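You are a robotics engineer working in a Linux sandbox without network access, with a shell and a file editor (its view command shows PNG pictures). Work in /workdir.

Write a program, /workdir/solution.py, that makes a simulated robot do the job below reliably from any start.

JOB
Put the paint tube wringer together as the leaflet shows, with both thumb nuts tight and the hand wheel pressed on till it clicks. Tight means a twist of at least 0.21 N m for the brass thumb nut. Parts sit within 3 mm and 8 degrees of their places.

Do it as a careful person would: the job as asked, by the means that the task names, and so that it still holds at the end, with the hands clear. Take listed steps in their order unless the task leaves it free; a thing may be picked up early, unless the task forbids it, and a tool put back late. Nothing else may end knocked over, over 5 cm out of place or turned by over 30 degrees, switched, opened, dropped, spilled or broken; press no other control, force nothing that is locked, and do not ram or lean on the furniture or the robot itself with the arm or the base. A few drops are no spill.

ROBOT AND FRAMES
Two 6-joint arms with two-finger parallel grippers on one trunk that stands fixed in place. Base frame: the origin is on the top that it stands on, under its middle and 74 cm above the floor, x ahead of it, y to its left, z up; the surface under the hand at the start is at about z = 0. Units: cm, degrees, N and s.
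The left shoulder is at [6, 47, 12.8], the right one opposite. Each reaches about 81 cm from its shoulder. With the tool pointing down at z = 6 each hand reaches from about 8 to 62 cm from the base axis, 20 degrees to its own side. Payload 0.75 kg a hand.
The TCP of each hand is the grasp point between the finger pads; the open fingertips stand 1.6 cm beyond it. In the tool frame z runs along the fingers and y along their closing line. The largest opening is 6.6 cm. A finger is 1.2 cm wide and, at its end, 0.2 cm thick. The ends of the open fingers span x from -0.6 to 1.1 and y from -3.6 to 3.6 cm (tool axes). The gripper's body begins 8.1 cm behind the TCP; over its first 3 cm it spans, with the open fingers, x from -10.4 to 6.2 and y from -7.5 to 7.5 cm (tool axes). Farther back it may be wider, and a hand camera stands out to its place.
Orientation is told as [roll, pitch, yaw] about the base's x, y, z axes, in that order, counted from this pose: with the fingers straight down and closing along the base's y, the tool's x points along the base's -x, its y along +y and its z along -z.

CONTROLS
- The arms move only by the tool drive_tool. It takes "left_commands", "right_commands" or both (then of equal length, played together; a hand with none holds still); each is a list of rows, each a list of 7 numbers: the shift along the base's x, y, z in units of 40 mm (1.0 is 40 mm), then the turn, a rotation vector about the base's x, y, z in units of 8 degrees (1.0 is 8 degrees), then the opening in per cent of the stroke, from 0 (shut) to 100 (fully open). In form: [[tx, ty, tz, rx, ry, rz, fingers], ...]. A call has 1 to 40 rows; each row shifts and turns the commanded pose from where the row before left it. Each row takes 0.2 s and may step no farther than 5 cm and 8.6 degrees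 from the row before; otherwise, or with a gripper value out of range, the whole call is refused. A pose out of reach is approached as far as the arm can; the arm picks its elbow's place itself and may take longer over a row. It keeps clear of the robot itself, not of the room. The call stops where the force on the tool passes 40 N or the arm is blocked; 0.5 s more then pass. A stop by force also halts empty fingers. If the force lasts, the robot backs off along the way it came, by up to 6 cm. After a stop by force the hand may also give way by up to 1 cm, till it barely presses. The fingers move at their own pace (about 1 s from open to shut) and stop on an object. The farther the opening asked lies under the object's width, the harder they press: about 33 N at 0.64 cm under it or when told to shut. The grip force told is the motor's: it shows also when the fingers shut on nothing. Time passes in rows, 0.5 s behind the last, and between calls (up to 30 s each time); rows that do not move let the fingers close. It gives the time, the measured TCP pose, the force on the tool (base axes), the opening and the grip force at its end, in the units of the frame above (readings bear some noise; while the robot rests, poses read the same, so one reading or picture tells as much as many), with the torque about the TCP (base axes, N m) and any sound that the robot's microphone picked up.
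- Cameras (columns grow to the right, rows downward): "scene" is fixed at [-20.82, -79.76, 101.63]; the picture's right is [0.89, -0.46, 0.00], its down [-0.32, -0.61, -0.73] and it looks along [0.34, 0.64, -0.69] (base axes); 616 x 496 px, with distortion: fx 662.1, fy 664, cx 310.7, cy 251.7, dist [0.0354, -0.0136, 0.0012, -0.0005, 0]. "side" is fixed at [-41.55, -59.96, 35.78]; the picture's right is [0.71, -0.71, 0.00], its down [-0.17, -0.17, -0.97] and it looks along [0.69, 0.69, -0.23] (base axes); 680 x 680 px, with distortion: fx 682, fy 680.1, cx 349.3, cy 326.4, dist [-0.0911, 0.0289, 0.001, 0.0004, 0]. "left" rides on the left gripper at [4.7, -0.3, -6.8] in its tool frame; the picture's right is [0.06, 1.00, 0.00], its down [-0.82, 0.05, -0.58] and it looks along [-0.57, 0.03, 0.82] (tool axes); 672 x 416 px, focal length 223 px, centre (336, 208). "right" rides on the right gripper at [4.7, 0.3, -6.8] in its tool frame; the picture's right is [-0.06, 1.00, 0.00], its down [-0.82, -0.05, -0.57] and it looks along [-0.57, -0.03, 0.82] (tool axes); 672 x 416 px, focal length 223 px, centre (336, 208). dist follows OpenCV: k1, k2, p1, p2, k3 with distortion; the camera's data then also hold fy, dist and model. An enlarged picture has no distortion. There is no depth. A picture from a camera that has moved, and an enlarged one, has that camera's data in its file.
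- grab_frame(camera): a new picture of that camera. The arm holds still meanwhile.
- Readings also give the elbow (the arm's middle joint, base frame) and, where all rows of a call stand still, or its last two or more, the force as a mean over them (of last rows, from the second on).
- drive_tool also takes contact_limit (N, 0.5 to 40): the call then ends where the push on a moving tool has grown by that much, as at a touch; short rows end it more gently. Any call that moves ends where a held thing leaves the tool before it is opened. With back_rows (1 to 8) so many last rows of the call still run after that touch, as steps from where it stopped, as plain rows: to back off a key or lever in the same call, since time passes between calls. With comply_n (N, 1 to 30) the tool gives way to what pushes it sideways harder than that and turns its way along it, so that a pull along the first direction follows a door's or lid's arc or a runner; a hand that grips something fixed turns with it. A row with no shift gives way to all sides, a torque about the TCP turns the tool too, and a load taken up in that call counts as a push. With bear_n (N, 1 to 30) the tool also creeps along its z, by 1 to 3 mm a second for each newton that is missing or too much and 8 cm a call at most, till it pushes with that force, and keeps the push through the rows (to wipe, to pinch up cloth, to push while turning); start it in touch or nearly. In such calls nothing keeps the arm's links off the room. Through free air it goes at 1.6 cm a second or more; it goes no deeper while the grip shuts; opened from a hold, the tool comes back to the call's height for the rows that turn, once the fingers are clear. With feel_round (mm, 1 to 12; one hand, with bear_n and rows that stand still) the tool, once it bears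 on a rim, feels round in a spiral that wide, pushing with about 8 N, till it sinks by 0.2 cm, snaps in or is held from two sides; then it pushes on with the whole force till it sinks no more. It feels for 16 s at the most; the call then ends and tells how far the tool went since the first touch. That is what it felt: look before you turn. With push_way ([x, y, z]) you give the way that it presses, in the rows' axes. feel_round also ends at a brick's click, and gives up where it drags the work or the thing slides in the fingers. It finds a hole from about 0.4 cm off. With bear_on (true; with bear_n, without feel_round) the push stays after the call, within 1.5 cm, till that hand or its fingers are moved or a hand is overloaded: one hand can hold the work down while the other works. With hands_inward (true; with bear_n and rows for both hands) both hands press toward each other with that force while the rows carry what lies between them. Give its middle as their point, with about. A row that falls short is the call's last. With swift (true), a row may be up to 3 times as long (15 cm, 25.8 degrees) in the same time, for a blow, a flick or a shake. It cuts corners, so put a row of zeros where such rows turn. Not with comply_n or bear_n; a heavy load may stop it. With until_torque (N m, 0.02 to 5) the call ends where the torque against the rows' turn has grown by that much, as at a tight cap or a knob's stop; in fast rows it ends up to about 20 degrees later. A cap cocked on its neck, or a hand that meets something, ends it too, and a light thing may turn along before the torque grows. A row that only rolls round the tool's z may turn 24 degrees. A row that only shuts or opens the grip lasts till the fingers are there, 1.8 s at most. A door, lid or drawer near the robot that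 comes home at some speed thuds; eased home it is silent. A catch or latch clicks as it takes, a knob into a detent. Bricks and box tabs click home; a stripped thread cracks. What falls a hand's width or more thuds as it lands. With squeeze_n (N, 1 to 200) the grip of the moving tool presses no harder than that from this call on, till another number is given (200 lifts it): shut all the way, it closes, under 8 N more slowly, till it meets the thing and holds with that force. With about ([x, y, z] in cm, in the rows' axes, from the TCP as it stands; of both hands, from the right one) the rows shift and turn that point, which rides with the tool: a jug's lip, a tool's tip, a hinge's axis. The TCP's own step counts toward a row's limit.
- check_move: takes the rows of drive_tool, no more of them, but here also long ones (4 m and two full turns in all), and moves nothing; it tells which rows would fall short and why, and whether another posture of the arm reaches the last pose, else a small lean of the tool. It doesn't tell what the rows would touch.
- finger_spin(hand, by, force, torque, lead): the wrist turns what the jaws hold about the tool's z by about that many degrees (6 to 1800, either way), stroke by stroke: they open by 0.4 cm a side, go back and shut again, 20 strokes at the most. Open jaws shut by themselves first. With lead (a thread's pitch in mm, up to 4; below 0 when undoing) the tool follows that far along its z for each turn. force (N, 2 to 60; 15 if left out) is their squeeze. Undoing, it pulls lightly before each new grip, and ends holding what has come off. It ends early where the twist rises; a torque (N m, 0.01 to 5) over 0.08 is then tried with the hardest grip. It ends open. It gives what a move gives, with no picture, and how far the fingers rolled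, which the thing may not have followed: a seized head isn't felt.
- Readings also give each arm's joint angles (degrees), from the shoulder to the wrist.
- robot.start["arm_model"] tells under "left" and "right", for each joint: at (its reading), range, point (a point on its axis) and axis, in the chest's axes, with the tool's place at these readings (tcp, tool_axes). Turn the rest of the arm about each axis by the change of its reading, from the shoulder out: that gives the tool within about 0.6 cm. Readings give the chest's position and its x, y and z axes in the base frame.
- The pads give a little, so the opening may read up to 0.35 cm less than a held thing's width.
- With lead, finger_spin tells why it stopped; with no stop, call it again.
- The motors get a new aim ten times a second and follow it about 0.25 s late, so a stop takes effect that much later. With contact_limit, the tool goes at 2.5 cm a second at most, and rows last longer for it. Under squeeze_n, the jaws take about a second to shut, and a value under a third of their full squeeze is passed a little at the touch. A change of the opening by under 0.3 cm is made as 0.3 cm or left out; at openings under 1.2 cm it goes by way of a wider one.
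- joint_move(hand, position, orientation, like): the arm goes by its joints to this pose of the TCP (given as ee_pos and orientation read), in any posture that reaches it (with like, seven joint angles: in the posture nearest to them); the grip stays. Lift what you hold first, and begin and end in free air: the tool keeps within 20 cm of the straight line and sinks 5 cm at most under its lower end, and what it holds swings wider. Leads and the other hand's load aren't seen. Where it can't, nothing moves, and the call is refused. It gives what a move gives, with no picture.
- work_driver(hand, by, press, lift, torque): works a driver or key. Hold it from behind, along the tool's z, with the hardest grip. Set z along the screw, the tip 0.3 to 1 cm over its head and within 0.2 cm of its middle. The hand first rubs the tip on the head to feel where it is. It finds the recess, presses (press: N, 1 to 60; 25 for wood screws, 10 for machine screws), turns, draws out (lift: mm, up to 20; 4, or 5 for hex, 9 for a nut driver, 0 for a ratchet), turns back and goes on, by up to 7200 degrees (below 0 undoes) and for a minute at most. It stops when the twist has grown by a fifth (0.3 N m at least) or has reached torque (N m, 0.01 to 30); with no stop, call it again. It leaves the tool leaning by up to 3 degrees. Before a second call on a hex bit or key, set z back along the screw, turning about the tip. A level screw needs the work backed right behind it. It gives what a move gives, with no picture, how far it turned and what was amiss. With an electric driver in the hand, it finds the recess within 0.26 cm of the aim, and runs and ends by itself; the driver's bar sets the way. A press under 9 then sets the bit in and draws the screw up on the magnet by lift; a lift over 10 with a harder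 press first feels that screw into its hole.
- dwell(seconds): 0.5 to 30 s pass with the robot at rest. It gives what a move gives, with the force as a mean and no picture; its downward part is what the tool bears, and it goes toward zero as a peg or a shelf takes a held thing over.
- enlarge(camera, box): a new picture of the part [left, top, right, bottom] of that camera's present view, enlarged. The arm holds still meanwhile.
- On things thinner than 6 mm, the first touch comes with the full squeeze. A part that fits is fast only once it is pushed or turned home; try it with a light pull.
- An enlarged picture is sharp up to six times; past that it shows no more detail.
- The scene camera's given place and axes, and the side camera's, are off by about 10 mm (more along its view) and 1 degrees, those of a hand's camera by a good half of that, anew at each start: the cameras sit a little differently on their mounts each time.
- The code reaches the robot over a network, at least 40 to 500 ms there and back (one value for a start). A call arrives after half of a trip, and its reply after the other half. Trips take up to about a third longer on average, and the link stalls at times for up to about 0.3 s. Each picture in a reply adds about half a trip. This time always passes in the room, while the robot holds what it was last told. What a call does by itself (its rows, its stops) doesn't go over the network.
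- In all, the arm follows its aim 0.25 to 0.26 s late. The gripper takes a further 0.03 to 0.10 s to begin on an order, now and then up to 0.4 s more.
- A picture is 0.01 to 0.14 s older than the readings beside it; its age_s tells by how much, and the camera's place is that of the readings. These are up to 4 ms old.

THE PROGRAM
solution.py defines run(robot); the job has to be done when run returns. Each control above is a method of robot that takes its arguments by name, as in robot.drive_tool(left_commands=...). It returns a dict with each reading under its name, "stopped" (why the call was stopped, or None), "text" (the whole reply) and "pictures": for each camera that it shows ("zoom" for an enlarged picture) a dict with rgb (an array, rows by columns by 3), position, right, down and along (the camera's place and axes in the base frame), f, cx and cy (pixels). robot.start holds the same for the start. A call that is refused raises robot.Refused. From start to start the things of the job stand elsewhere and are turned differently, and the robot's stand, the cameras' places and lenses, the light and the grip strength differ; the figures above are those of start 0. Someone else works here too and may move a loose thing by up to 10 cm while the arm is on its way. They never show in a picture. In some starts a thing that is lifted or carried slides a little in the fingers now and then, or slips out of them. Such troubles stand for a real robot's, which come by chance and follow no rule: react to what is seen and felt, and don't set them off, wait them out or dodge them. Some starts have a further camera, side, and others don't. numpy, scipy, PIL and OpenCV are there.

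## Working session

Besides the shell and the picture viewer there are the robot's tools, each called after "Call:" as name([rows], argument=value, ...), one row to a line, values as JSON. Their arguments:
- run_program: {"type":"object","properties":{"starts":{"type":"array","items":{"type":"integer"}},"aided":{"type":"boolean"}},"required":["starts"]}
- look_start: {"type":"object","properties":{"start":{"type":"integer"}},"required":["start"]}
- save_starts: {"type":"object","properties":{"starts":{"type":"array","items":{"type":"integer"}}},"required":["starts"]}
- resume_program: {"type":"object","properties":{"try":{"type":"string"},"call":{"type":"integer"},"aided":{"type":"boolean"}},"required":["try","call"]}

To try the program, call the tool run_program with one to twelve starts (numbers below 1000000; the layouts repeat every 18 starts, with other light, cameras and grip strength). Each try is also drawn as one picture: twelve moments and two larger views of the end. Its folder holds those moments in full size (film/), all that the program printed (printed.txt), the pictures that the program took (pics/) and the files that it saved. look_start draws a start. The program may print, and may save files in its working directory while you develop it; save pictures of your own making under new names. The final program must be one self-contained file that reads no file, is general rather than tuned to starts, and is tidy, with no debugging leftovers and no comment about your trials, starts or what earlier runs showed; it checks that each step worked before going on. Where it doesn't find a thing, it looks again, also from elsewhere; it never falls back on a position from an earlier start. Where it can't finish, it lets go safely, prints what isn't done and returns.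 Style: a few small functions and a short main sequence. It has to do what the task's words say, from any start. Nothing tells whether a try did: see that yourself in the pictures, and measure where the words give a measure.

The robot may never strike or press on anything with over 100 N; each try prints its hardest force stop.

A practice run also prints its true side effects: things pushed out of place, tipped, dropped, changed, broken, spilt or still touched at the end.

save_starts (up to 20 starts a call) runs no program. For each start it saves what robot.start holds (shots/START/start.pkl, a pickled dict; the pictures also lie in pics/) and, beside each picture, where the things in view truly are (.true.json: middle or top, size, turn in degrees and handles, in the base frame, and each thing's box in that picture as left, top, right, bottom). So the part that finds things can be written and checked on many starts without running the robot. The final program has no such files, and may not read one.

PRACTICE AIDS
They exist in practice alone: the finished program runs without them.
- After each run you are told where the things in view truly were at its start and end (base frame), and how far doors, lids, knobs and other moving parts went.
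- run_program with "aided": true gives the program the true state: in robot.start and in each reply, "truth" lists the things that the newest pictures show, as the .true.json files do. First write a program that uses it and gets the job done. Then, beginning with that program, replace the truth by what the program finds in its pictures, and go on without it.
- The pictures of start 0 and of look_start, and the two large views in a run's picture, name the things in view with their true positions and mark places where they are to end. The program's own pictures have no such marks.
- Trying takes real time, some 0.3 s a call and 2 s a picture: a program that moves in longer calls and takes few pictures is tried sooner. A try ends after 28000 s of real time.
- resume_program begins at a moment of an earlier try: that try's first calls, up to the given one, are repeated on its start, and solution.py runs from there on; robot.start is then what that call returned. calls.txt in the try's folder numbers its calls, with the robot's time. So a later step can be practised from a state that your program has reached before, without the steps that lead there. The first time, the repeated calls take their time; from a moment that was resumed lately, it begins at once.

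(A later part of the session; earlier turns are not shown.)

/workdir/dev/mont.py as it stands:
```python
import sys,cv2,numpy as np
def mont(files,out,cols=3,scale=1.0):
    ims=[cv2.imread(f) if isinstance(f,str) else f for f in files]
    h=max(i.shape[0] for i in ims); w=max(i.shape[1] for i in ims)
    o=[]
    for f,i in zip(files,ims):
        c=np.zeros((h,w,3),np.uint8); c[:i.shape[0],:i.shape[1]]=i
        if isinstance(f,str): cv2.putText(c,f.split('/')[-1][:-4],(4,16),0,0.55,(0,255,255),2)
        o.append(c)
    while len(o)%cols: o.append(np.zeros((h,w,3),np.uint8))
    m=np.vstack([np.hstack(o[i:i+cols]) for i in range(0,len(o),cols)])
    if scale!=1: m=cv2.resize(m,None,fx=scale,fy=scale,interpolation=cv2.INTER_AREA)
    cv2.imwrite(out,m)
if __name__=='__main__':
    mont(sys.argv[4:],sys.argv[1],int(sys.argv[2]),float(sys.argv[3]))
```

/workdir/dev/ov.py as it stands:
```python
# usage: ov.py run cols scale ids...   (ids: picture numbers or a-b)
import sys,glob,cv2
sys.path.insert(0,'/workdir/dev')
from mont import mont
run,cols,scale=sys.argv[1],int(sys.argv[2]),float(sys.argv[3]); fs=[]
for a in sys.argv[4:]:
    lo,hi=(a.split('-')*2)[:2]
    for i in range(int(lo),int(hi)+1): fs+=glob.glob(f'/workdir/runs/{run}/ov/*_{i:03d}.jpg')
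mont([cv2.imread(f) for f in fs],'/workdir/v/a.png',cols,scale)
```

Call:
run_program(starts=[0,2], aided=true)

```text
start 0: the program ran to its end; ended at 269 s after 129 calls; force stops 0; side effects: none; picture: runs/015_start0/film.png
truly, at the start (base frame, cm): brass roller middle [25.0, 28.2, 2.4], turned -54.0 degrees; steel roller middle [31.5, 29.0, 2.4], turned -55.0 degrees; white spacer block middle [19.7, 12.4, 0.7], turned 11.0 degrees; red pressure block middle [22.6, -14.8, 1.3], turned -112.0 degrees; white spacer block middle [19.5, -9.8, 0.7], turned -176.0 degrees; red pressure block middle [17.2, -24.1, 0.7], turned 146.0 degrees; bridge plate middle [39.5, 29.0, 1.8], turned -90.0 degrees; tube bed middle [39.4, -4.3, 3.0], turned -109.0 degrees; brass thumb nut middle [10.3, 0.6, 0.7], turned -158.0 degrees; brass thumb nut middle [31.5, -20.9, 1.3], turned 115.0 degrees; hand wheel middle [47.0, -21.3, 1.7], turned 150.0 degrees; wringer frame middle [29.0, 9.0, 6.5], turned -90.0 degrees; wringer board middle [33.0, 9.0, 1.3], turned -90.0 degrees; wringer leaflet middle [58.6, 6.8, 13.3], turned -88.0 degrees
truly, at the end (base frame, cm): brass roller middle [31.0, 8.2, 5.8], turned -85.0 degrees; steel roller middle [31.5, 29.0, 2.4], turned -58.0 degrees; white spacer block middle [19.7, 12.4, 0.7], turned 11.0 degrees; red pressure block middle [22.6, -14.8, 1.3], turned -112.0 degrees; white spacer block middle [31.0, 4.5, 7.1], turned -90.0 degrees; red pressure block middle [17.2, -24.1, 0.7], turned 146.0 degrees; bridge plate middle [39.5, 29.0, 1.8], turned -90.0 degrees; tube bed middle [39.4, -4.3, 3.0], turned -109.0 degrees; brass thumb nut middle [10.3, 0.6, 0.7], turned -158.0 degrees; brass thumb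 nut middle [31.5, -20.9, 1.3], turned 115.0 degrees; hand wheel middle [47.0, -21.3, 1.7], turned 150.0 degrees; wringer frame middle [29.0, 9.0, 6.5], turned -90.0 degrees; wringer board middle [33.0, 9.0, 1.3], turned -90.0 degrees; wringer leaflet middle [58.6, 6.8, 13.3], turned -88.0 degrees
^^^^^^^^^^
  File "solution.py", line 1230, in g
    r = f(*a, **k)
  File "solution.py", line 961, in approach
    hand, grip, P, later = plan(bench, part)
                           ~~~~^^^^^^^^^^^^^
  File "solution.py", line 1230, in g
    r = f(*a, **k)
  File "solution.py", line 955, in plan
    raise Mishap('no hand can take it as it lies')
<run_path>.Mishap: no hand can take it as it lies

start 2: the program ran to its end; ended at 269 s after 124 calls; force stops 0; side effects: none; picture: runs/015_start2/film.png
truly, at the start (base frame, cm): brass roller middle [20.0, 23.2, 2.4], turned -56.0 degrees; steel roller middle [26.5, 24.0, 2.4], turned -58.0 degrees; white spacer block middle [28.2, -10.9, 1.3], turned 5.0 degrees; red pressure block middle [22.3, -33.0, 0.7], turned -173.0 degrees; white spacer block middle [24.3, 15.7, 1.3], turned 107.0 degrees; red pressure block middle [7.2, -23.2, 0.7], turned -146.0 degrees; bridge plate middle [34.5, 24.0, 1.8], turned -90.0 degrees; tube bed middle [37.8, 11.4, 3.0], turned -95.0 degrees; brass thumb nut middle [6.7, -7.9, 0.7], turned -59.0 degrees; brass thumb nut middle [25.7, -28.0, 0.8], turned -71.0 degrees; hand wheel middle [36.2, -20.3, 2.1], turned -85.0 degrees; wringer frame middle [24.0, 4.0, 6.5], turned -90.0 degrees; wringer board middle [28.0, 4.0, 1.3], turned -90.0 degrees; wringer leaflet middle [54.3, 2.4, 13.3], turned -84.0 degrees; saucer leaflet middle [57.9, 51.5, 13.3],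 turned -90.0 degrees
truly, at the end (base frame, cm): brass roller middle [26.0, 3.2, 5.8], turned -81.0 degrees; steel roller middle [26.5, 24.0, 2.4], turned -61.0 degrees; white spacer block middle [26.0, -0.5, 7.1], turned 90.0 degrees; red pressure block middle [22.3, -33.0, 0.7], turned -173.0 degrees; white spacer block middle [24.3, 15.7, 1.3], turned 107.0 degrees; red pressure block middle [7.2, -23.2, 0.7], turned -146.0 degrees; bridge plate middle [34.5, 24.0, 1.8], turned -90.0 degrees; tube bed middle [37.8, 11.4, 3.0], turned -95.0 degrees; brass thumb nut middle [6.7, -7.9, 0.7], turned -59.0 degrees; brass thumb nut middle [25.7, -28.0, 0.8], turned -71.0 degrees; hand wheel middle [36.2, -20.3, 2.1], turned -85.0 degrees; wringer frame middle [24.0, 4.0, 6.5], turned -90.0 degrees; wringer board middle [28.0, 4.0, 1.3], turned -90.0 degrees; wringer leaflet middle [54.3, 2.4, 13.3], turned -84.0 degrees
^^^^^^^^^^
  File "solution.py", line 1230, in g
    r = f(*a, **k)
  File "solution.py", line 961, in approach
    hand, grip, P, later = plan(bench, part)
                           ~~~~^^^^^^^^^^^^^
  File "solution.py", line 1230, in g
    r = f(*a, **k)
  File "solution.py", line 955, in plan
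    raise Mishap('no hand can take it as it lies')
<run_path>.Mishap: no hand can take it as it lies
```

```bash
cd /workdir && cut -c1-230 runs/015_start0/log.txt | grep -v '^ *[0-9]* *[0-9.]* *\. ' | head -150
```

```text
   0    0.0 > calibrate 
   0    0.0  > learn_mount left
   2    5.2  > learn_mount right
   4   11.8  > find_frame 
   6   14.2   see FRAME 0.79 [28.51  8.02  0.61] rot [-1.9  2.1  2.2] true [29.0, 9.0, 6.5] yaw -90.0 tilt 0 #1
   6   14.2  < find_frame None cpu 4.3
   8   22.2  see FRAME 0.82 [28.06  8.87  0.09] rot [-1.1  2.8  3.2] true [29.0, 9.0, 6.5] yaw -90.0 tilt 0 #2
  10   27.9  see FRAME 0.87 [29.95  9.53  0.01] rot [-0.3 -0.1  3. ] true [29.0, 9.0, 6.5] yaw -90.0 tilt 0 #3
  12   33.1  see FRAME 0.81 [29.93  9.65 -0.03] rot [ 0.1 -0.6  2.8] true [29.0, 9.0, 6.5] yaw -90.0 tilt 0 #4
  14   42.4  see FRAME 0.79 [29.69  9.77  0.01] rot [0.6 0.2 1.8] true [29.0, 9.0, 6.5] yaw -90.0 tilt 0 #5
  17   51.4  see FRAME 0.82 [28.8   8.96 -0.04] rot [-0.1 -0.   1.2] true [29.0, 9.0, 6.5] yaw -90.0 tilt 0 #6
  19   56.8  see FRAME 0.80 [29.16  9.09 -0.03] rot [0.1 0.1 0.4] true [29.0, 9.0, 6.5] yaw -90.0 tilt 0 #7
  21   63.2  see FRAME 0.81 [29.17  8.97 -0.04] rot [-0.2  0.   0.3] true [29.0, 9.0, 6.5] yaw -90.0 tilt 0 #8
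  22   68.6 < calibrate None cpu 12.5
  22   68.6 > find_leaflet 
  24   74.4  see LEAFLET 0.84 [58.54  7.3  -0.06] rot [-1.3  0.6  4. ] true [58.6, 6.8, 13.3] yaw -88.0 tilt 0 #9
  24   74.4 > survey  (brass roller,white spacer block,white spacer block,steel roller,red pressure block,red pressure block,bridge plate,thumb nut,thumb nut,tube bed,hand wheel)
  26   80.0  > inspect  right white spacer block [ 19.81 -10.04   1.52]
  27   80.0   see BLOCK 0.67 [ 19.61 -10.12   0.91] rot [ 0.4  0.6 94. ] true [19.5, -9.8, 0.7] yaw -176.0 tilt 0 #10
  27   80.0   see BLOCK 0.67 [ 19.62 -10.12   0.93] rot [ 0.6  0.8 94. ] true [19.5, -9.8, 0.7] yaw -176.0 tilt 0 #11
  27   80.0  < inspect True cpu 1.0
  27   80.0  > inspect  right white spacer block [ 19.81 -10.02   1.48]
  28   80.0   see BLOCK 0.78 [ 19.57 -10.12   0.72] rot [ 0.  -0.  93.9] true [19.5, -9.8, 0.7] yaw -176.0 tilt 0 #12
  28   80.0   see BLOCK 0.78 [ 19.57 -10.13   0.73] rot [-0.  -0.1 93.9] true [19.5, -9.8, 0.7] yaw -176.0 tilt 0 #13
  28   80.0  < inspect False cpu 0.7
  28   80.0  > inspect  right white spacer block [21.8  15.55  1.4 ]
  29   80.0   see BLOCK 0.39 [21.62 14.63  1.3 ] rot [-66.9  71.9  71.9] true [19.7, 12.4, 0.7] yaw 11.0 tilt 0 #14
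  29   80.0   see BLOCK 0.37 [21.58 14.97  1.17] rot [ 4.   6.7 90.6] true [19.7, 12.4, 0.7] yaw 11.0 tilt 0 #15
  29   80.0  < inspect False cpu 1.0
  29   80.0  > inspect  right white spacer block [0.45 2.02 0.67]
  30   80.0   see BLOCK 0.38 [0.77 2.23 0.58] rot [ -1.5   0.1 101.1] true [19.7, 12.4, 0.7] yaw 11.0 tilt 0 #16
  30   80.0   see BLOCK 0.51 [0.63 2.24 0.7 ] rot [21.4 28.  93.5] true [19.7, 12.4, 0.7] yaw 11.0 tilt 0 #17
  30   80.0  < inspect True cpu 1.3
  30   80.0  > inspect  right steel roller [-1.13  1.66  1.18]
  31   80.0   see STEEL 0.27 [-0.8   1.47  1.19] rot [ -0.2  -0.8 164.4] true [31.5, 29.0, 2.4] yaw -55.0 tilt 90 #18
  31   80.0   see STEEL 0.29 [-0.99  1.69  0.93] rot [ -8.7  -6.2 160. ] true [31.5, 29.0, 2.4] yaw -55.0 tilt 90 #19
  31   80.0  < inspect False cpu 0.9
  31   80.0  > inspect  right steel roller [-3.04 -0.68  1.09]
  32   80.0   see STEEL 0.29 [-3.08 -1.23  1.25] rot [ 0.3  0.3 89.3] true [31.5, 29.0, 2.4] yaw -55.0 tilt 90 #20
  32   80.0   see STEEL 0.28 [-3.02 -1.26  1.31] rot [-0.6 -0.  88.5] true [31.5, 29.0, 2.4] yaw -55.0 tilt 90 #21
  32   80.0  < inspect False cpu 0.9
  32   80.0  > inspect  right steel roller [26.19  9.18  3.67]
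  33   80.0   see STEEL 0.29 [25.95  8.    3.24] rot [-0.2 -0.1 80.3] true [31.5, 29.0, 2.4] yaw -55.0 tilt 90 #22
  33   80.0   see STEEL 0.29 [25.95  7.9   3.33] rot [-2.2  3.2 79.9] true [31.5, 29.0, 2.4] yaw -55.0 tilt 90 #23
  33   80.0  < inspect False cpu 0.9
  33   80.0  > inspect  right red pressure block [ 22.79 -14.82   1.12]
  34   80.0   see BLOCK 0.80 [ 22.65 -15.11   1.  ] rot [ -0.1  -2.4 158. ] true [22.6, -14.8, 1.3] yaw -112.0 tilt 0 #24
  34   80.0   see BLOCK 0.81 [ 22.65 -15.11   1.04] rot [ -0.1  -3.2 158.1] true [22.6, -14.8, 1.3] yaw -112.0 tilt 0 #25
  34   80.0  < inspect True cpu 1.2
  34   80.0  > inspect  right red pressure block [ 22.79 -14.83   1.1 ]
  35   80.0   see BLOCK 0.79 [ 22.65 -15.12   1.  ] rot [  0.   -2.5 157.9] true [22.6, -14.8, 1.3] yaw -112.0 tilt 0 #26
  35   80.0   see BLOCK 0.80 [ 22.65 -15.12   1.06] rot [  0.9  -3.7 158. ] true [22.6, -14.8, 1.3] yaw -112.0 tilt 0 #27
  35   80.0  < inspect False cpu 1.4
  35   80.0  > inspect  right bridge plate [26.29  3.64  1.04]
  36   80.0   see PLATE 0.29 [26.96  2.46  2.15] rot [ 126.8 -127.6   -3.3] true [39.5, 29.0, 1.8] yaw -90.0 tilt 0 #28
  36   80.0   see PLATE 0.45 [27.33  2.64  2.18] rot [  9.9 -11.2  89.4] true [39.5, 29.0, 1.8] yaw -90.0 tilt 0 #29
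  36   80.0  < inspect False cpu 1.0
  36   80.0  > inspect  right bridge plate [31.66  6.79  2.31]
  37   80.0   see PLATE 0.32 [31.51  8.55  2.71] rot [-178.1   11.6   -0.3] true [39.5, 29.0, 1.8] yaw -90.0 tilt 0 #30
  37   80.0   see PLATE 0.35 [31.55  8.34  2.59] rot [-22.1   0.1 169.7] true [39.5, 29.0, 1.8] yaw -90.0 tilt 0 #31
  37   80.0  < inspect False cpu 1.0
  37   80.0  > inspect  right bridge plate [20.37  9.04  0.88]
  38   80.0   see PLATE 0.39 [20.95  7.69  2.03] rot [-0.9 91.5  0.3] true [39.5, 29.0, 1.8] yaw -90.0 tilt 0 #32
  38   80.0   see PLATE 0.40 [18.65  8.48  0.47] rot [-1.2  6.2  0.5] true [39.5, 29.0, 1.8] yaw -90.0 tilt 0 #33
  38   80.0  < inspect False cpu 1.1
  38   80.0  > inspect  right thumb nut [ 31.88 -20.91   0.82]
  39   80.0   see NUT 0.70 [ 31.58 -21.18   0.8 ] rot [-0.5 -0.1  2.6] true [31.5, -20.9, 1.3] yaw 115.0 tilt 0 #34
  39   80.0   see NUT 0.73 [ 31.69 -21.18   0.69] rot [  4.9  -6.9 -74.3] true [31.5, -20.9, 1.3] yaw 115.0 tilt 0 #35
  39   80.0  < inspect True cpu 0.9
  39   80.0  > inspect  right thumb nut [10.71 -0.05  0.92]
  40   80.0   see NUT 0.70 [10.14  0.16 -0.01] rot [ 0.3  0.6 -1. ] true [10.3, 0.6, 0.7] yaw -158.0 tilt 0 #36
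  40   80.0   see NUT 0.71 [10.16  0.14  0.04] rot [  -0.7    0.4 -166.8] true [10.3, 0.6, 0.7] yaw -158.0 tilt 0 #37
  40   80.0  < inspect True cpu 1.0
  40   80.0  > inspect  right tube bed [39.61 -4.18  2.97]
  41   80.0   see BED 0.82 [39.4  -4.45  2.01] rot [  0.1   1.2 161.6] true [39.4, -4.3, 3.0] yaw -109.0 tilt 0 #38
  41   80.0   see BED 0.82 [39.41 -4.45  2.  ] rot [  0.1   1.2 161.6] true [39.4, -4.3, 3.0] yaw -109.0 tilt 0 #39
  41   80.0  < inspect True cpu 1.2
  41   80.0  > inspect  right hand wheel [-0.47  2.39  1.39]
  42   80.0   see WHEEL 0.26 [-0.22  2.49  1.82] rot [90.8 -8.3 14.4] true [47.0, -21.3, 1.7] yaw 150.0 tilt 53 #40
  42   80.0   see WHEEL 0.33 [-0.52  2.64  1.22] rot [47.1 15.4 55.2] true [47.0, -21.3, 1.7] yaw 150.0 tilt 53 #41
  42   80.0  < inspect False cpu 1.4
  42   80.0  > inspect  right hand wheel [-0.42 -0.6   1.6 ]
  43   80.0   see WHEEL 0.24 [0.26 0.37 2.52] rot [ -18.9 -120.2 -120.7] true [47.0, -21.3, 1.7] yaw 150.0 tilt 53 #42
  43   80.0   see WHEEL 0.29 [0.84 0.33 2.06] rot [ 33.  -40.8 -56.5] true [47.0, -21.3, 1.7] yaw 150.0 tilt 53 #43
  43   80.0  < inspect False cpu 1.5
  45  123.7  > inspect  right steel roller [19.85 -6.55  1.43]
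  46  123.7   see STEEL 0.31 [19.83 -7.42  1.1 ] rot [1.3 0.  0.3] true [31.5, 29.0, 2.4] yaw -55.0 tilt 90 #44
  46  123.7   see STEEL 0.30 [19.85 -7.31  1.28] rot [ 9.5  0.8 -0.7] true [31.5, 29.0, 2.4] yaw -55.0 tilt 90 #45
  46  123.7  < inspect False cpu 1.5
  46  123.7  > inspect  right red pressure block [ 22.64 -14.66   1.16]
  47  123.7   see BLOCK 0.77 [ 22.64 -14.63   1.27] rot [  0.1  -1.  158.2] true [22.6, -14.8, 1.3] yaw -112.0 tilt 0 #46
  47  123.7   see BLOCK 0.77 [ 22.64 -14.63   1.27] rot [  1.    0.3 -21.7] true [22.6, -14.8, 1.3] yaw -112.0 tilt 0 #47
  47  123.7  < inspect False cpu 1.5
  47  123.7  > inspect  right red pressure block [ 17.23 -24.08   0.67]
  48  123.7   see BLOCK 0.77 [ 17.28 -24.07   0.89] rot [ 1.   0.5 56.3] true [17.2, -24.1, 0.7] yaw 146.0 tilt 0 #48
  48  123.7   see BLOCK 0.77 [ 17.28 -24.07   0.89] rot [ 1.2  0.6 56.4] true [17.2, -24.1, 0.7] yaw 146.0 tilt 0 #49
  48  123.7  < inspect True cpu 1.8
  48  123.7  > inspect  right bridge plate [ 47.89 -11.86   0.38]
  49  123.7   see PLATE 0.89 [ 48.49 -11.83   0.74] rot [ 145.2 -105.4    1.5] true [39.5, 29.0, 1.8] yaw -90.0 tilt 0 #50
  49  123.7   see PLATE 0.90 [ 48.44 -11.93   0.56] rot [-11.5   9.5 107.9] true [39.5, 29.0, 1.8] yaw -90.0 tilt 0 #51
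  49  123.7  < inspect True cpu 0.7
  51  144.0  > inspect  left brass roller [25.09 29.11  2.24]
  52  144.0   see BRASS 0.73 [25.09 29.12  2.45] rot [-0.9 -0.1  0.4] true [25.0, 28.2, 2.4] yaw -54.0 tilt 90 #52
  52  144.0   see BRASS 0.73 [25.09 29.13  2.48] rot [-1.   0.5  0.4] true [25.0, 28.2, 2.4] yaw -54.0 tilt 90 #53
  52  144.0  < inspect True cpu 1.6
  52  144.0  > inspect  left steel roller [31.57 29.13  2.06]
  53  144.0   see STEEL 0.67 [31.64 29.16  2.46] rot [-0.8 -0.   0.2] true [31.5, 29.0, 2.4] yaw -55.0 tilt 90 #54
  53  144.0   see STEEL 0.67 [31.64 29.15  2.44] rot [-1.1 -0.4  0.1] true [31.5, 29.0, 2.4] yaw -55.0 tilt 90 #55
  53  144.0  < inspect True cpu 1.5
  55  160.1  > inspect  left hand wheel [-0.73  0.16  1.54]
  56  160.1   see WHEEL 0.22 [-2.21  0.27  2.16] rot [ 87.7 -13.7   7.6] true [47.0, -21.3, 1.7] yaw 150.0 tilt 53 #56
  56  160.1   see WHEEL 0.28 [ 0.09 -1.14  1.97] rot [ 30.1 -38.6 -85.7] true [47.0, -21.3, 1.7] yaw 150.0 tilt 53 #57
  56  160.1  < inspect False cpu 2.1
  59  169.8  > inspect  right hand wheel [47.12 -5.94  2.44]
  60  169.8   see WHEEL 0.23 [46.42 -6.16  2.67] rot [ 66.6 -62.9 -45.6] true [47.0, -21.3, 1.7] yaw 150.0 tilt 53 #58
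  60  169.8   see WHEEL 0.53 [47.04 -6.01  2.26] rot [40.1 36.4 93.3] true [47.0, -21.3, 1.7] yaw 150.0 tilt 53 #59
  60  169.8  < inspect True cpu 2.0
  60  169.8 < survey None cpu 82.9
  60  169.8 CHECKPOINT before brass roller
  60  169.8 > fetch  brass roller
  60  169.8  > survey  (brass roller)
  60  169.8  > take  brass roller
  60  169.8   > approach  brass roller
  60  169.8    > plan  brass roller
  60  169.8    < plan (left,grip(w2.48 z[ 0.  0. -1.] p[0. 0. 1.] True),[25.09 29.12  2.45],None) cpu 0.0
  62  188.0    > inspect  left brass roller [25.09 29.12  2.45]
  63  188.0     see BRASS 0.74 [25.25 29.08  2.42] rot [-0.2 -0.1  0.3] true [25.0, 28.2, 2.4] yaw -54.0 tilt 90 #60
  63  188.0     see BRASS 0.74 [25.25 29.08  2.43] rot [-0.1 -2.9  0.3] true [25.0, 28.2, 2.4] yaw -54.0 tilt 90 #61
  63  188.0    < inspect True cpu 2.0
  63  188.0   < approach (left,grip(w2.48 z[ 0.  0. -1.] p[0. 0. 1.] True),[25.25 29.08  2.42],None) cpu 2.1
  65  191.6   see BRASS 0.74 [25.27 29.1   2.42] rot [0.1 0.2 0.3] true [25.0, 28.2, 2.4] yaw -54.0 tilt 90 #62
  68  195.7   > see_held  left
  69  195.7    see BRASS 0.76 [25.41 29.09  6.53] rot [ 0.1 -0.3  0.7] true [25.1, 28.1, 6.5] yaw -34.0 tilt 90 #63
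  69  195.7   < see_held 0.06 cpu 0.1
  69  195.7  < take (left,None) cpu 2.4
  69  195.7 < fetch left cpu 2.4
  69  195.7 CHECKPOINT holding brass roller
  70  200.2 > see_held  left
  71  200.2  see BRASS 0.74 [31.3   9.03 12.35] rot [2.1 0.  0.2] true [31.1, 8.1, 12.3] yaw 109.0 tilt 92 #64
  71  200.2 < see_held 0.26 cpu 0.1
  71  200.2 > see_frame  left
  72  200.2  see FRAME 0.73 [29.15  8.94 -0.01] rot [-0.6  0.4  0.4] true [29.0, 9.0, 6.5] yaw -90.0 tilt 0 #65
  72  200.2 > engage  left
  72  200.2  > line_up  left
  73  201.9   > see_held  left
  74  201.9    see BRASS 0.76 [31.26  9.13 11.34] rot [-0.2 -0.2  0.4] true [31.0, 8.2, 11.4] yaw -143.0 tilt 90 #66
  74  201.9   < see_held 0.01 cpu 0.1
  74  201.9   > see_frame  left
  75  201.9    see FRAME 0.79 [29.2   9.05  0.  ] rot [0.1 0.3 0.4] true [29.0, 9.0, 6.5] yaw -90.0 tilt 0 #67
  79  206.9   nudge [-0.04 -0.08  0.   -0.04 -0.08  0.  ] -> [-0.02  0.03  0.   -0.04  0.03  0.  ] 4 calls
```

```bash
cd /workdir && cut -c1-250 runs/015_start0/log.txt | awk '$1>=79' | head -150
```

```text
  79  206.9   . drive_ l 3  [30.91  9.12 12.7 ] w 2.4 F [-0.5 -0.6 -5.8] tq [-0.19, -0.11, 0.01]  left joints allow a turn about the tool's z of: [140.0, -200.0]
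  79  206.9   nudge [-0.04 -0.08  0.   -0.04 -0.08  0.  ] -> [-0.02  0.03  0.   -0.04  0.03  0.  ] 4 calls
  79  206.9  > shortfall  left
  79  206.9  < shortfall 5.56 cpu 0.0
  79  206.9  > shortfall  left
  79  206.9  < shortfall 5.56 cpu 0.0
  79  206.9  > sink left 0.86
  80  208.4   . drive_ l 4  [30.96  9.09 12.16] w 2.4 F [-1.6  3.1 -1.6] tq [-0.19, -0.17, 0.01]  left joints allow a turn about the tool's z of: [140.0, -200.0]
  80  208.4  > shortfall  left
  80  208.4  < shortfall 5.02 cpu 0.0
  80  208.4  > shortfall  left
  80  208.4  < shortfall 5.02 cpu 0.0
  80  208.4  > sink left 0.82
  81  209.8   . drive_ l 4  [30.95  9.08 12.04] w 2.4 F [-0.9  2.3  4.2] tq [-0.06, 0.09, -0.04]  left joints allow a turn about the tool's z of: [140.0, -200.0]
  81  209.8  > see_held  left
  82  209.8   see BRASS 0.76 [31.28  8.98 10.7 ] rot [-0.4 -1.3  0.1] true [31.1, 8.1, 10.7] yaw -80.0 tilt 89 #68
  82  209.8  < see_held 0.05 cpu 0.1
  82  209.8  > shortfall  left
  82  209.8  < shortfall 4.91 cpu 0.0
  82  209.8 > lower  left
  83  212.4  . drive_ l 9  [30.85  9.26  7.64] w 2.4 F [ 3.4 -5.1  3.2] tq [0.17, 0.14, 0.04]  left joints allow a turn about the tool's z of: [140.0, -200.0]
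  83  212.4  > shortfall  left
  83  212.4  < shortfall 0.51 cpu 0.0
  84  213.8  . drive_ l 4  [30.85  9.25  7.18] w 2.4 F [-2.   3.1  1.9] tq [0.31, 0.04, 0.0]  left joints allow a turn about the tool's z of: [140.0, -200.0]
  84  213.8 > withdraw left [ 0.   -0.03 -1.  ]
  85  215.3  . drive_ l 1  [30.87  9.23  7.15] w 3.01 F [-6.   8.1 -0.8] tq [-0.09, -0.19, -0.02]  left joints allow a turn about the tool's z of: [140.0, -200.0]
  86  217.1  . drive_ l 6  [30.96  9.24 11.75] w 3.01 F [ 1.  -0.1 -5.4] tq [-0.22, -0.1, 0.02]  left joints allow a turn about the tool's z of: [140.0, -200.0]
  86  217.1 > check  left brass roller
  86  217.1  > see_frame  left
  87  217.1   see FRAME 0.77 [29.17  9.06  0.02] rot [0.1 0.4 0.4] true [29.0, 9.0, 6.5] yaw -90.0 tilt 0 #69
  88  217.1  see BRASS 0.80 [31.11  9.12  5.75] rot [-0.1  0.9  0.3] true [31.0, 8.2, 5.8] yaw -74.0 tilt 90 #70
  88  217.1 CHECKPOINT before white spacer block
  88  217.1 > fetch  white spacer block
  88  217.1  > survey  (white spacer block)
  88  217.1  > take  white spacer block
  88  217.1   > approach  white spacer block
  88  217.1    > plan  white spacer block
  88  217.1    < plan (left,grip(w1.75 z[ 0.26  0.   -0.97] p[-0.38  0.    1.4 ] True),[ 19.61 -10.12   0.91],None) cpu 0.3
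  89  222.5    . drive_ l 19  [19.42 -7.77  8.85] w 2.72 F [ 1.  -3.6  3.6] tq [0.25, 0.03, -0.03]  left joints allow a turn about the tool's z of: [160.0, -180.0]
  89  222.5    > inspect  left white spacer block [ 19.61 -10.12   0.91]
  90  222.5     see BLOCK 0.80 [19.55 -9.66  0.73] rot [ 0.4  0.6 93.8] true [19.5, -9.8, 0.7] yaw -176.0 tilt 0 #71
  90  222.5     see BLOCK 0.80 [19.55 -9.66  0.73] rot [ 0.4  0.6 93.8] true [19.5, -9.8, 0.7] yaw -176.0 tilt 0 #72
  90  222.5    < inspect True cpu 2.0
  90  222.5   < approach (left,grip(w1.75 z[ 0.26  0.   -0.97] p[-0.38  0.    1.4 ] True),[19.55 -9.66  0.73],None) cpu 2.2
  91  226.2   . drive_ l 5  [19.66 -8.39  3.58] w 2.72 F [ 0.4 -0.7  2.5] tq [0.23, 0.03, -0.04]  left joints allow a turn about the tool's z of: [160.0, -180.0]
  92  226.2   see BLOCK 0.85 [19.59 -9.66  0.68] rot [ 0.2  0.4 94. ] true [19.5, -9.8, 0.7] yaw -176.0 tilt 0 #73
  93  227.3   . drive_ l 1  [19.52 -8.13  3.24] w 2.72 F [ 1.8 -9.6  1.9] tq [0.13, -0.03, -0.03]  left joints allow a turn about the tool's z of: [160.0, -180.0]
  94  228.5   . drive_ l 3  [19.46 -8.27  2.99] w 2.72 F [ 1.4 -7.7  0.8] tq [-0.18, -0.15, 0.04]  left joints allow a turn about the tool's z of: [160.0, -180.0]
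  95  229.7   . drive_ l 3  [19.42 -8.31  2.92] w 2.72 F [-0.6  0.  -0.3] tq [-0.23, -0.07, 0.03]  left joints allow a turn about the tool's z of: [160.0, -180.0]
  96  230.9   . drive_ l 3  [19.44 -8.4   2.74] w 2.72 F [ 2.  -4.6  0.6] tq [-0.21, -0.02, 0.03]  left joints allow a turn about the tool's z of: [160.0, -180.0]
  97  232.2   . drive_ l 3  [19.48 -8.53  2.77] w 2.72 F [ 1.9 -5.9  0.3] tq [-0.22, -0.05, 0.05]  left joints allow a turn about the tool's z of: [160.0, -180.0]
  98  233.3   . drive_ l 3  [19.54 -8.54  2.63] w 2.72 F [ 2.1 -7.7  0.1] tq [0.01, -0.01, 0.02]  left joints allow a turn about the tool's z of: [160.0, -180.0]
  99  234.6   . drive_ l 3  [19.47 -8.56  2.46] w 2.72 F [ 2.8 -7.8 -0.2] tq [-0.13, -0.13, 0.01]  left joints allow a turn about the tool's z of: [160.0, -180.0]
 100  235.8   . drive_ l 3  [19.48 -8.64  2.33] w 2.72 F [ 2.  -7.4  1.4] tq [-0.16, -0.1, 0.02]  left joints allow a turn about the tool's z of: [160.0, -180.0]
 101  237.0   . drive_ l 3  [19.55 -8.52  2.14] w 2.72 F [-0.2 -1.3 -0.1] tq [-0.18, 0.0, 0.0]  left joints allow a turn about the tool's z of: [160.0, -180.0]
 102  238.2   . drive_ l 3  [19.56 -8.55  2.03] w 2.72 F [ 0.6 -3.   0. ] tq [-0.22, -0.04, 0.04]  left joints allow a turn about the tool's z of: [160.0, -180.0]
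 103  239.4   . drive_ l 3  [19.51 -8.69  1.93] w 2.72 F [ 1.2 -4.5  2.5] tq [-0.33, -0.21, -0.04]  left joints allow a turn about the tool's z of: [160.0, -180.0]
 104  240.6   . drive_ l 3  [19.53 -8.68  1.94] w 2.69 F [ 2.3 -9.6  4.5] tq [0.27, 0.01, -0.02]  left joints allow a turn about the tool's z of: [160.0, -180.0]
 105  241.8   . drive_ l 3  [19.53 -8.7   1.94] w 2.72 F [  2.3 -10.2   1.2] tq [0.16, 0.02, -0.07]  left joints allow a turn about the tool's z of: [160.0, -180.0]
 106  243.0   . drive_ l 3  [19.55 -8.71  1.94] w 2.69 F [ 2.8 -9.3  2.6] tq [0.28, -0.01, -0.01]  left joints allow a turn about the tool's z of: [160.0, -180.0]
 107  244.2   . drive_ l 3  [19.55 -8.7   1.94] w 2.72 F [  3.9 -12.5   3.6] tq [0.07, -0.15, -0.05]  left joints allow a turn about the tool's z of: [160.0, -180.0]
 108  245.4   . drive_ l 3  [19.57 -8.77  1.96] w 2.69 F [  4.3 -13.3   5.3] tq [0.24, -0.07, -0.06]  left joints allow a turn about the tool's z of: [160.0, -180.0]
 109  246.6   . drive_ l 3  [19.59 -8.76  1.96] w 2.69 F [  3.6 -10.7   6. ] tq [0.29, -0.07, -0.01]  left joints allow a turn about the tool's z of: [160.0, -180.0]
 109  246.6   nudge [-0.05 -0.28  0.08] -> [ 0.14 -0.25  0.07] 17 calls
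 110  248.0   . drive_ l 4  [19.44 -8.65  1.9 ] w 2.72 F [-3.7 14.5  1.5] tq [-0.18, -0.02, 0.08]  left joints allow a turn about the tool's z of: [160.0, -180.0]
 111  249.0   . drive_ l 1  [19.51 -8.67  1.89] w 1.63 F [-2.8 14.2  1.9] tq [-0.1, 0.05, -0.01]  left joints allow a turn about the tool's z of: [160.0, -180.0]
 112  250.4   . drive_ l 4  [19.39 -8.79  5.48] w 1.63 F [ 0.6  2.4 -5.2] tq [-0.22, -0.02, 0.05]  left joints allow a turn about the tool's z of: [160.0, -180.0]
 112  250.4   > see_held  left
 113  250.4    see BLOCK 0.78 [19.43 -9.81  4.24] rot [ -0.1   0.5 -86. ] true [19.3, -10.0, 4.3] yaw -176.0 tilt 0 #74
 113  250.4   < see_held 0.04 cpu 0.1
 113  250.4  < take (left,None) cpu 2.6
 113  250.4 < fetch left cpu 2.6
 113  250.4 CHECKPOINT holding white spacer block
 114  256.1 . drive_ l 24  [30.35  4.75 15.02] w 1.63 F [ 1.4 -3.   3.9] tq [0.21, 0.14, 0.04]  left joints allow a turn about the tool's z of: [240.0, -100.0]
 114  256.1 > see_held  left
 115  256.1  see BLOCK 0.78 [31.43  4.5  14.1 ] rot [ 1.9 -1.1  0.6] true [31.3, 4.5, 14.1] yaw -90.0 tilt 3 #75
 115  256.1 < see_held 0.02 cpu 0.1
 115  256.1 > see_frame  left
 116  256.1  see FRAME 0.87 [29.15  8.9  -0.03] rot [-0.5  0.1  0.3] true [29.0, 9.0, 6.5] yaw -90.0 tilt 0 #76
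 116  256.1 > engage  left
 116  256.1  > line_up  left
 117  258.1   . drive_ l 4  [29.95  4.71 12.77] w 1.63 F [  5.8 -13.3   1. ] tq [0.26, 0.03, 0.02]  left joints allow a turn about the tool's z of: [240.0, -100.0]
 117  258.1   > see_held  left
 118  258.1    see BLOCK 0.80 [30.99  4.4  11.8 ] rot [-0.7  0.1  0.3] true [30.9, 4.3, 11.8] yaw -90.0 tilt 1 #77
 118  258.1   < see_held 0.00 cpu 0.1
 118  258.1   > see_frame  left
 119  258.1    see FRAME 0.83 [29.2   8.94 -0.04] rot [-0.5 -0.1  0.3] true [29.0, 9.0, 6.5] yaw -90.0 tilt 0 #78
 120  259.5   . drive_ l 1  [29.94  4.74 12.73] w 1.63 F [ 0.  -1.4 -1.9] tq [-0.17, -0.07, -0.01]  left joints allow a turn about the tool's z of: [240.0, -100.0]
 121  260.7   . drive_ l 3  [30.21  4.87 12.77] w 1.63 F [ 3.1 -3.9  0.8] tq [0.09, 0.05, 0.04]  left joints allow a turn about the tool's z of: [240.0, -100.0]
 122  261.9   . drive_ l 3  [30.14  4.89 12.74] w 1.63 F [ 1.1 -3.9 -0.1] tq [0.13, 0.1, 0.04]  left joints allow a turn about the tool's z of: [240.0, -100.0]
 122  261.9   nudge [ 0.17  0.16 -0.    0.17  0.16 -0.  ] -> [-0.02 -0.03  0.   -0.02 -0.02  0.  ] 3 calls
 122  261.9  > shortfall  left
 122  261.9  < shortfall 4.67 cpu 0.0
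 122  261.9  > shortfall  left
 122  261.9  < shortfall 4.67 cpu 0.0
 122  261.9  > sink left 1.17
 123  263.3   . drive_ l 4  [30.11  4.93 11.68] w 1.63 F [-2.4  6.6 -0.3] tq [-0.02, 0.0, 0.0]  left joints allow a turn about the tool's z of: [240.0, -100.0]
 123  263.3  > shortfall  left
 123  263.3  < shortfall 3.59 cpu 0.0
 123  263.3  > see_held  left
 124  263.3   see BLOCK 0.77 [31.15  4.64 10.68] rot [ 0.5  0.7 -0. ] true [31.0, 4.6, 10.7] yaw -90.0 tilt 2 #79
 124  263.3  < see_held 0.02 cpu 0.1
 124  263.3  > shortfall  left
 124  263.3  < shortfall 3.59 cpu 0.0
 124  263.3 > lower  left
 125  265.4  . drive_ l 6  [30.04  4.94  8.51] w 1.63 F [ 2.  -3.5  4.2] tq [0.2, 0.06, 0.05]  left joints allow a turn about the tool's z of: [240.0, -100.0]
 125  265.4  > shortfall  left
 125  265.4  < shortfall 0.43 cpu 0.0
 125  265.4 > withdraw left [ 0.24 -0.02 -0.97]
 126  266.5  . drive_ l 1  [29.96  4.95  8.41] w 2.21 F [ 1.7 -2.6  2.9] tq [0.11, 0.09, 0.02]  left joints allow a turn about the tool's z of: [240.0, -100.0]
 127  268.3  . drive_ l 6  [29.05  4.9  12.43] w 2.21 F [ 0.3  0.6 -6.9] tq [-0.18, -0.15, -0.03]  left joints allow a turn about the tool's z of: [240.0, -100.0]
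 127  268.3 > check  left white spacer block
 127  268.3  > see_frame  left
 128  268.3   see FRAME 0.83 [29.22  8.96 -0.04] rot [-0.5 -0.2  0.3] true [29.0, 9.0, 6.5] yaw -90.0 tilt 0 #80
 129  268.3  see BLOCK 0.74 [31.15  4.55  7.04] rot [-0.2 -0.6 -0.1] true [31.0, 4.5, 7.1] yaw -90.0 tilt 0 #81
 129  268.3 CHECKPOINT before white spacer block
 129  268.3 > fetch  white spacer block
 129  268.3  > survey  (white spacer block)
 129  268.3  > take  white spacer block
 129  268.3   > approach  white spacer block
 129  268.3    > plan  white spacer block
 129  268.3    ! plan no hand can take it as it lies
 129  268.3   ! approach no hand can take it as it lies
 129  268.3  ! take no hand can take it as it lies
 129  268.3 ! fetch no hand can take it as it lies
 129  268.3 Traceback (most recent call last):
  File "solution.py", line 1311, in run
    _run(robot)
    ~~~~^^^^^^^
  File "solution.py", line 1139, in run
    assemble(bench, part)
    ~~~~~~~~^^^^^^^^^^^^^
  File "solution.py", line 1290, in assemble
    _assemble(bench, part)
    ~~~~~~~~~^^^^^^^^^^^^^
  File "solution.py", line 1132, in assemble
    fit_part(bench, fetch(bench, part))
                    ~~~~~^^^^^^^^^^^^^
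  File "solution.py", line 1230, in g
    r = f(*a, **k)
  File "solution.py", line 1020, in fetch
    hand, later = take(bench, part)
                  ~~~~^^^^^^^^^^^^^
  File "solution.py", line 1230, in g
    r = f(*a, **k)
  File "solution.py", line 976, in take
    hand, grip, P, later = approach(bench, part)
                           ~~~~~~~~^^^^^^^^^^^^^
  File "solution.py", line 1230, in g
    r = f(*a, **k)
```

```bash
cd /workdir && python3 dev/ov.py 015_start0 3 0.6 17 50 59 63 66 67 68-76
```

```text
(no output)
```

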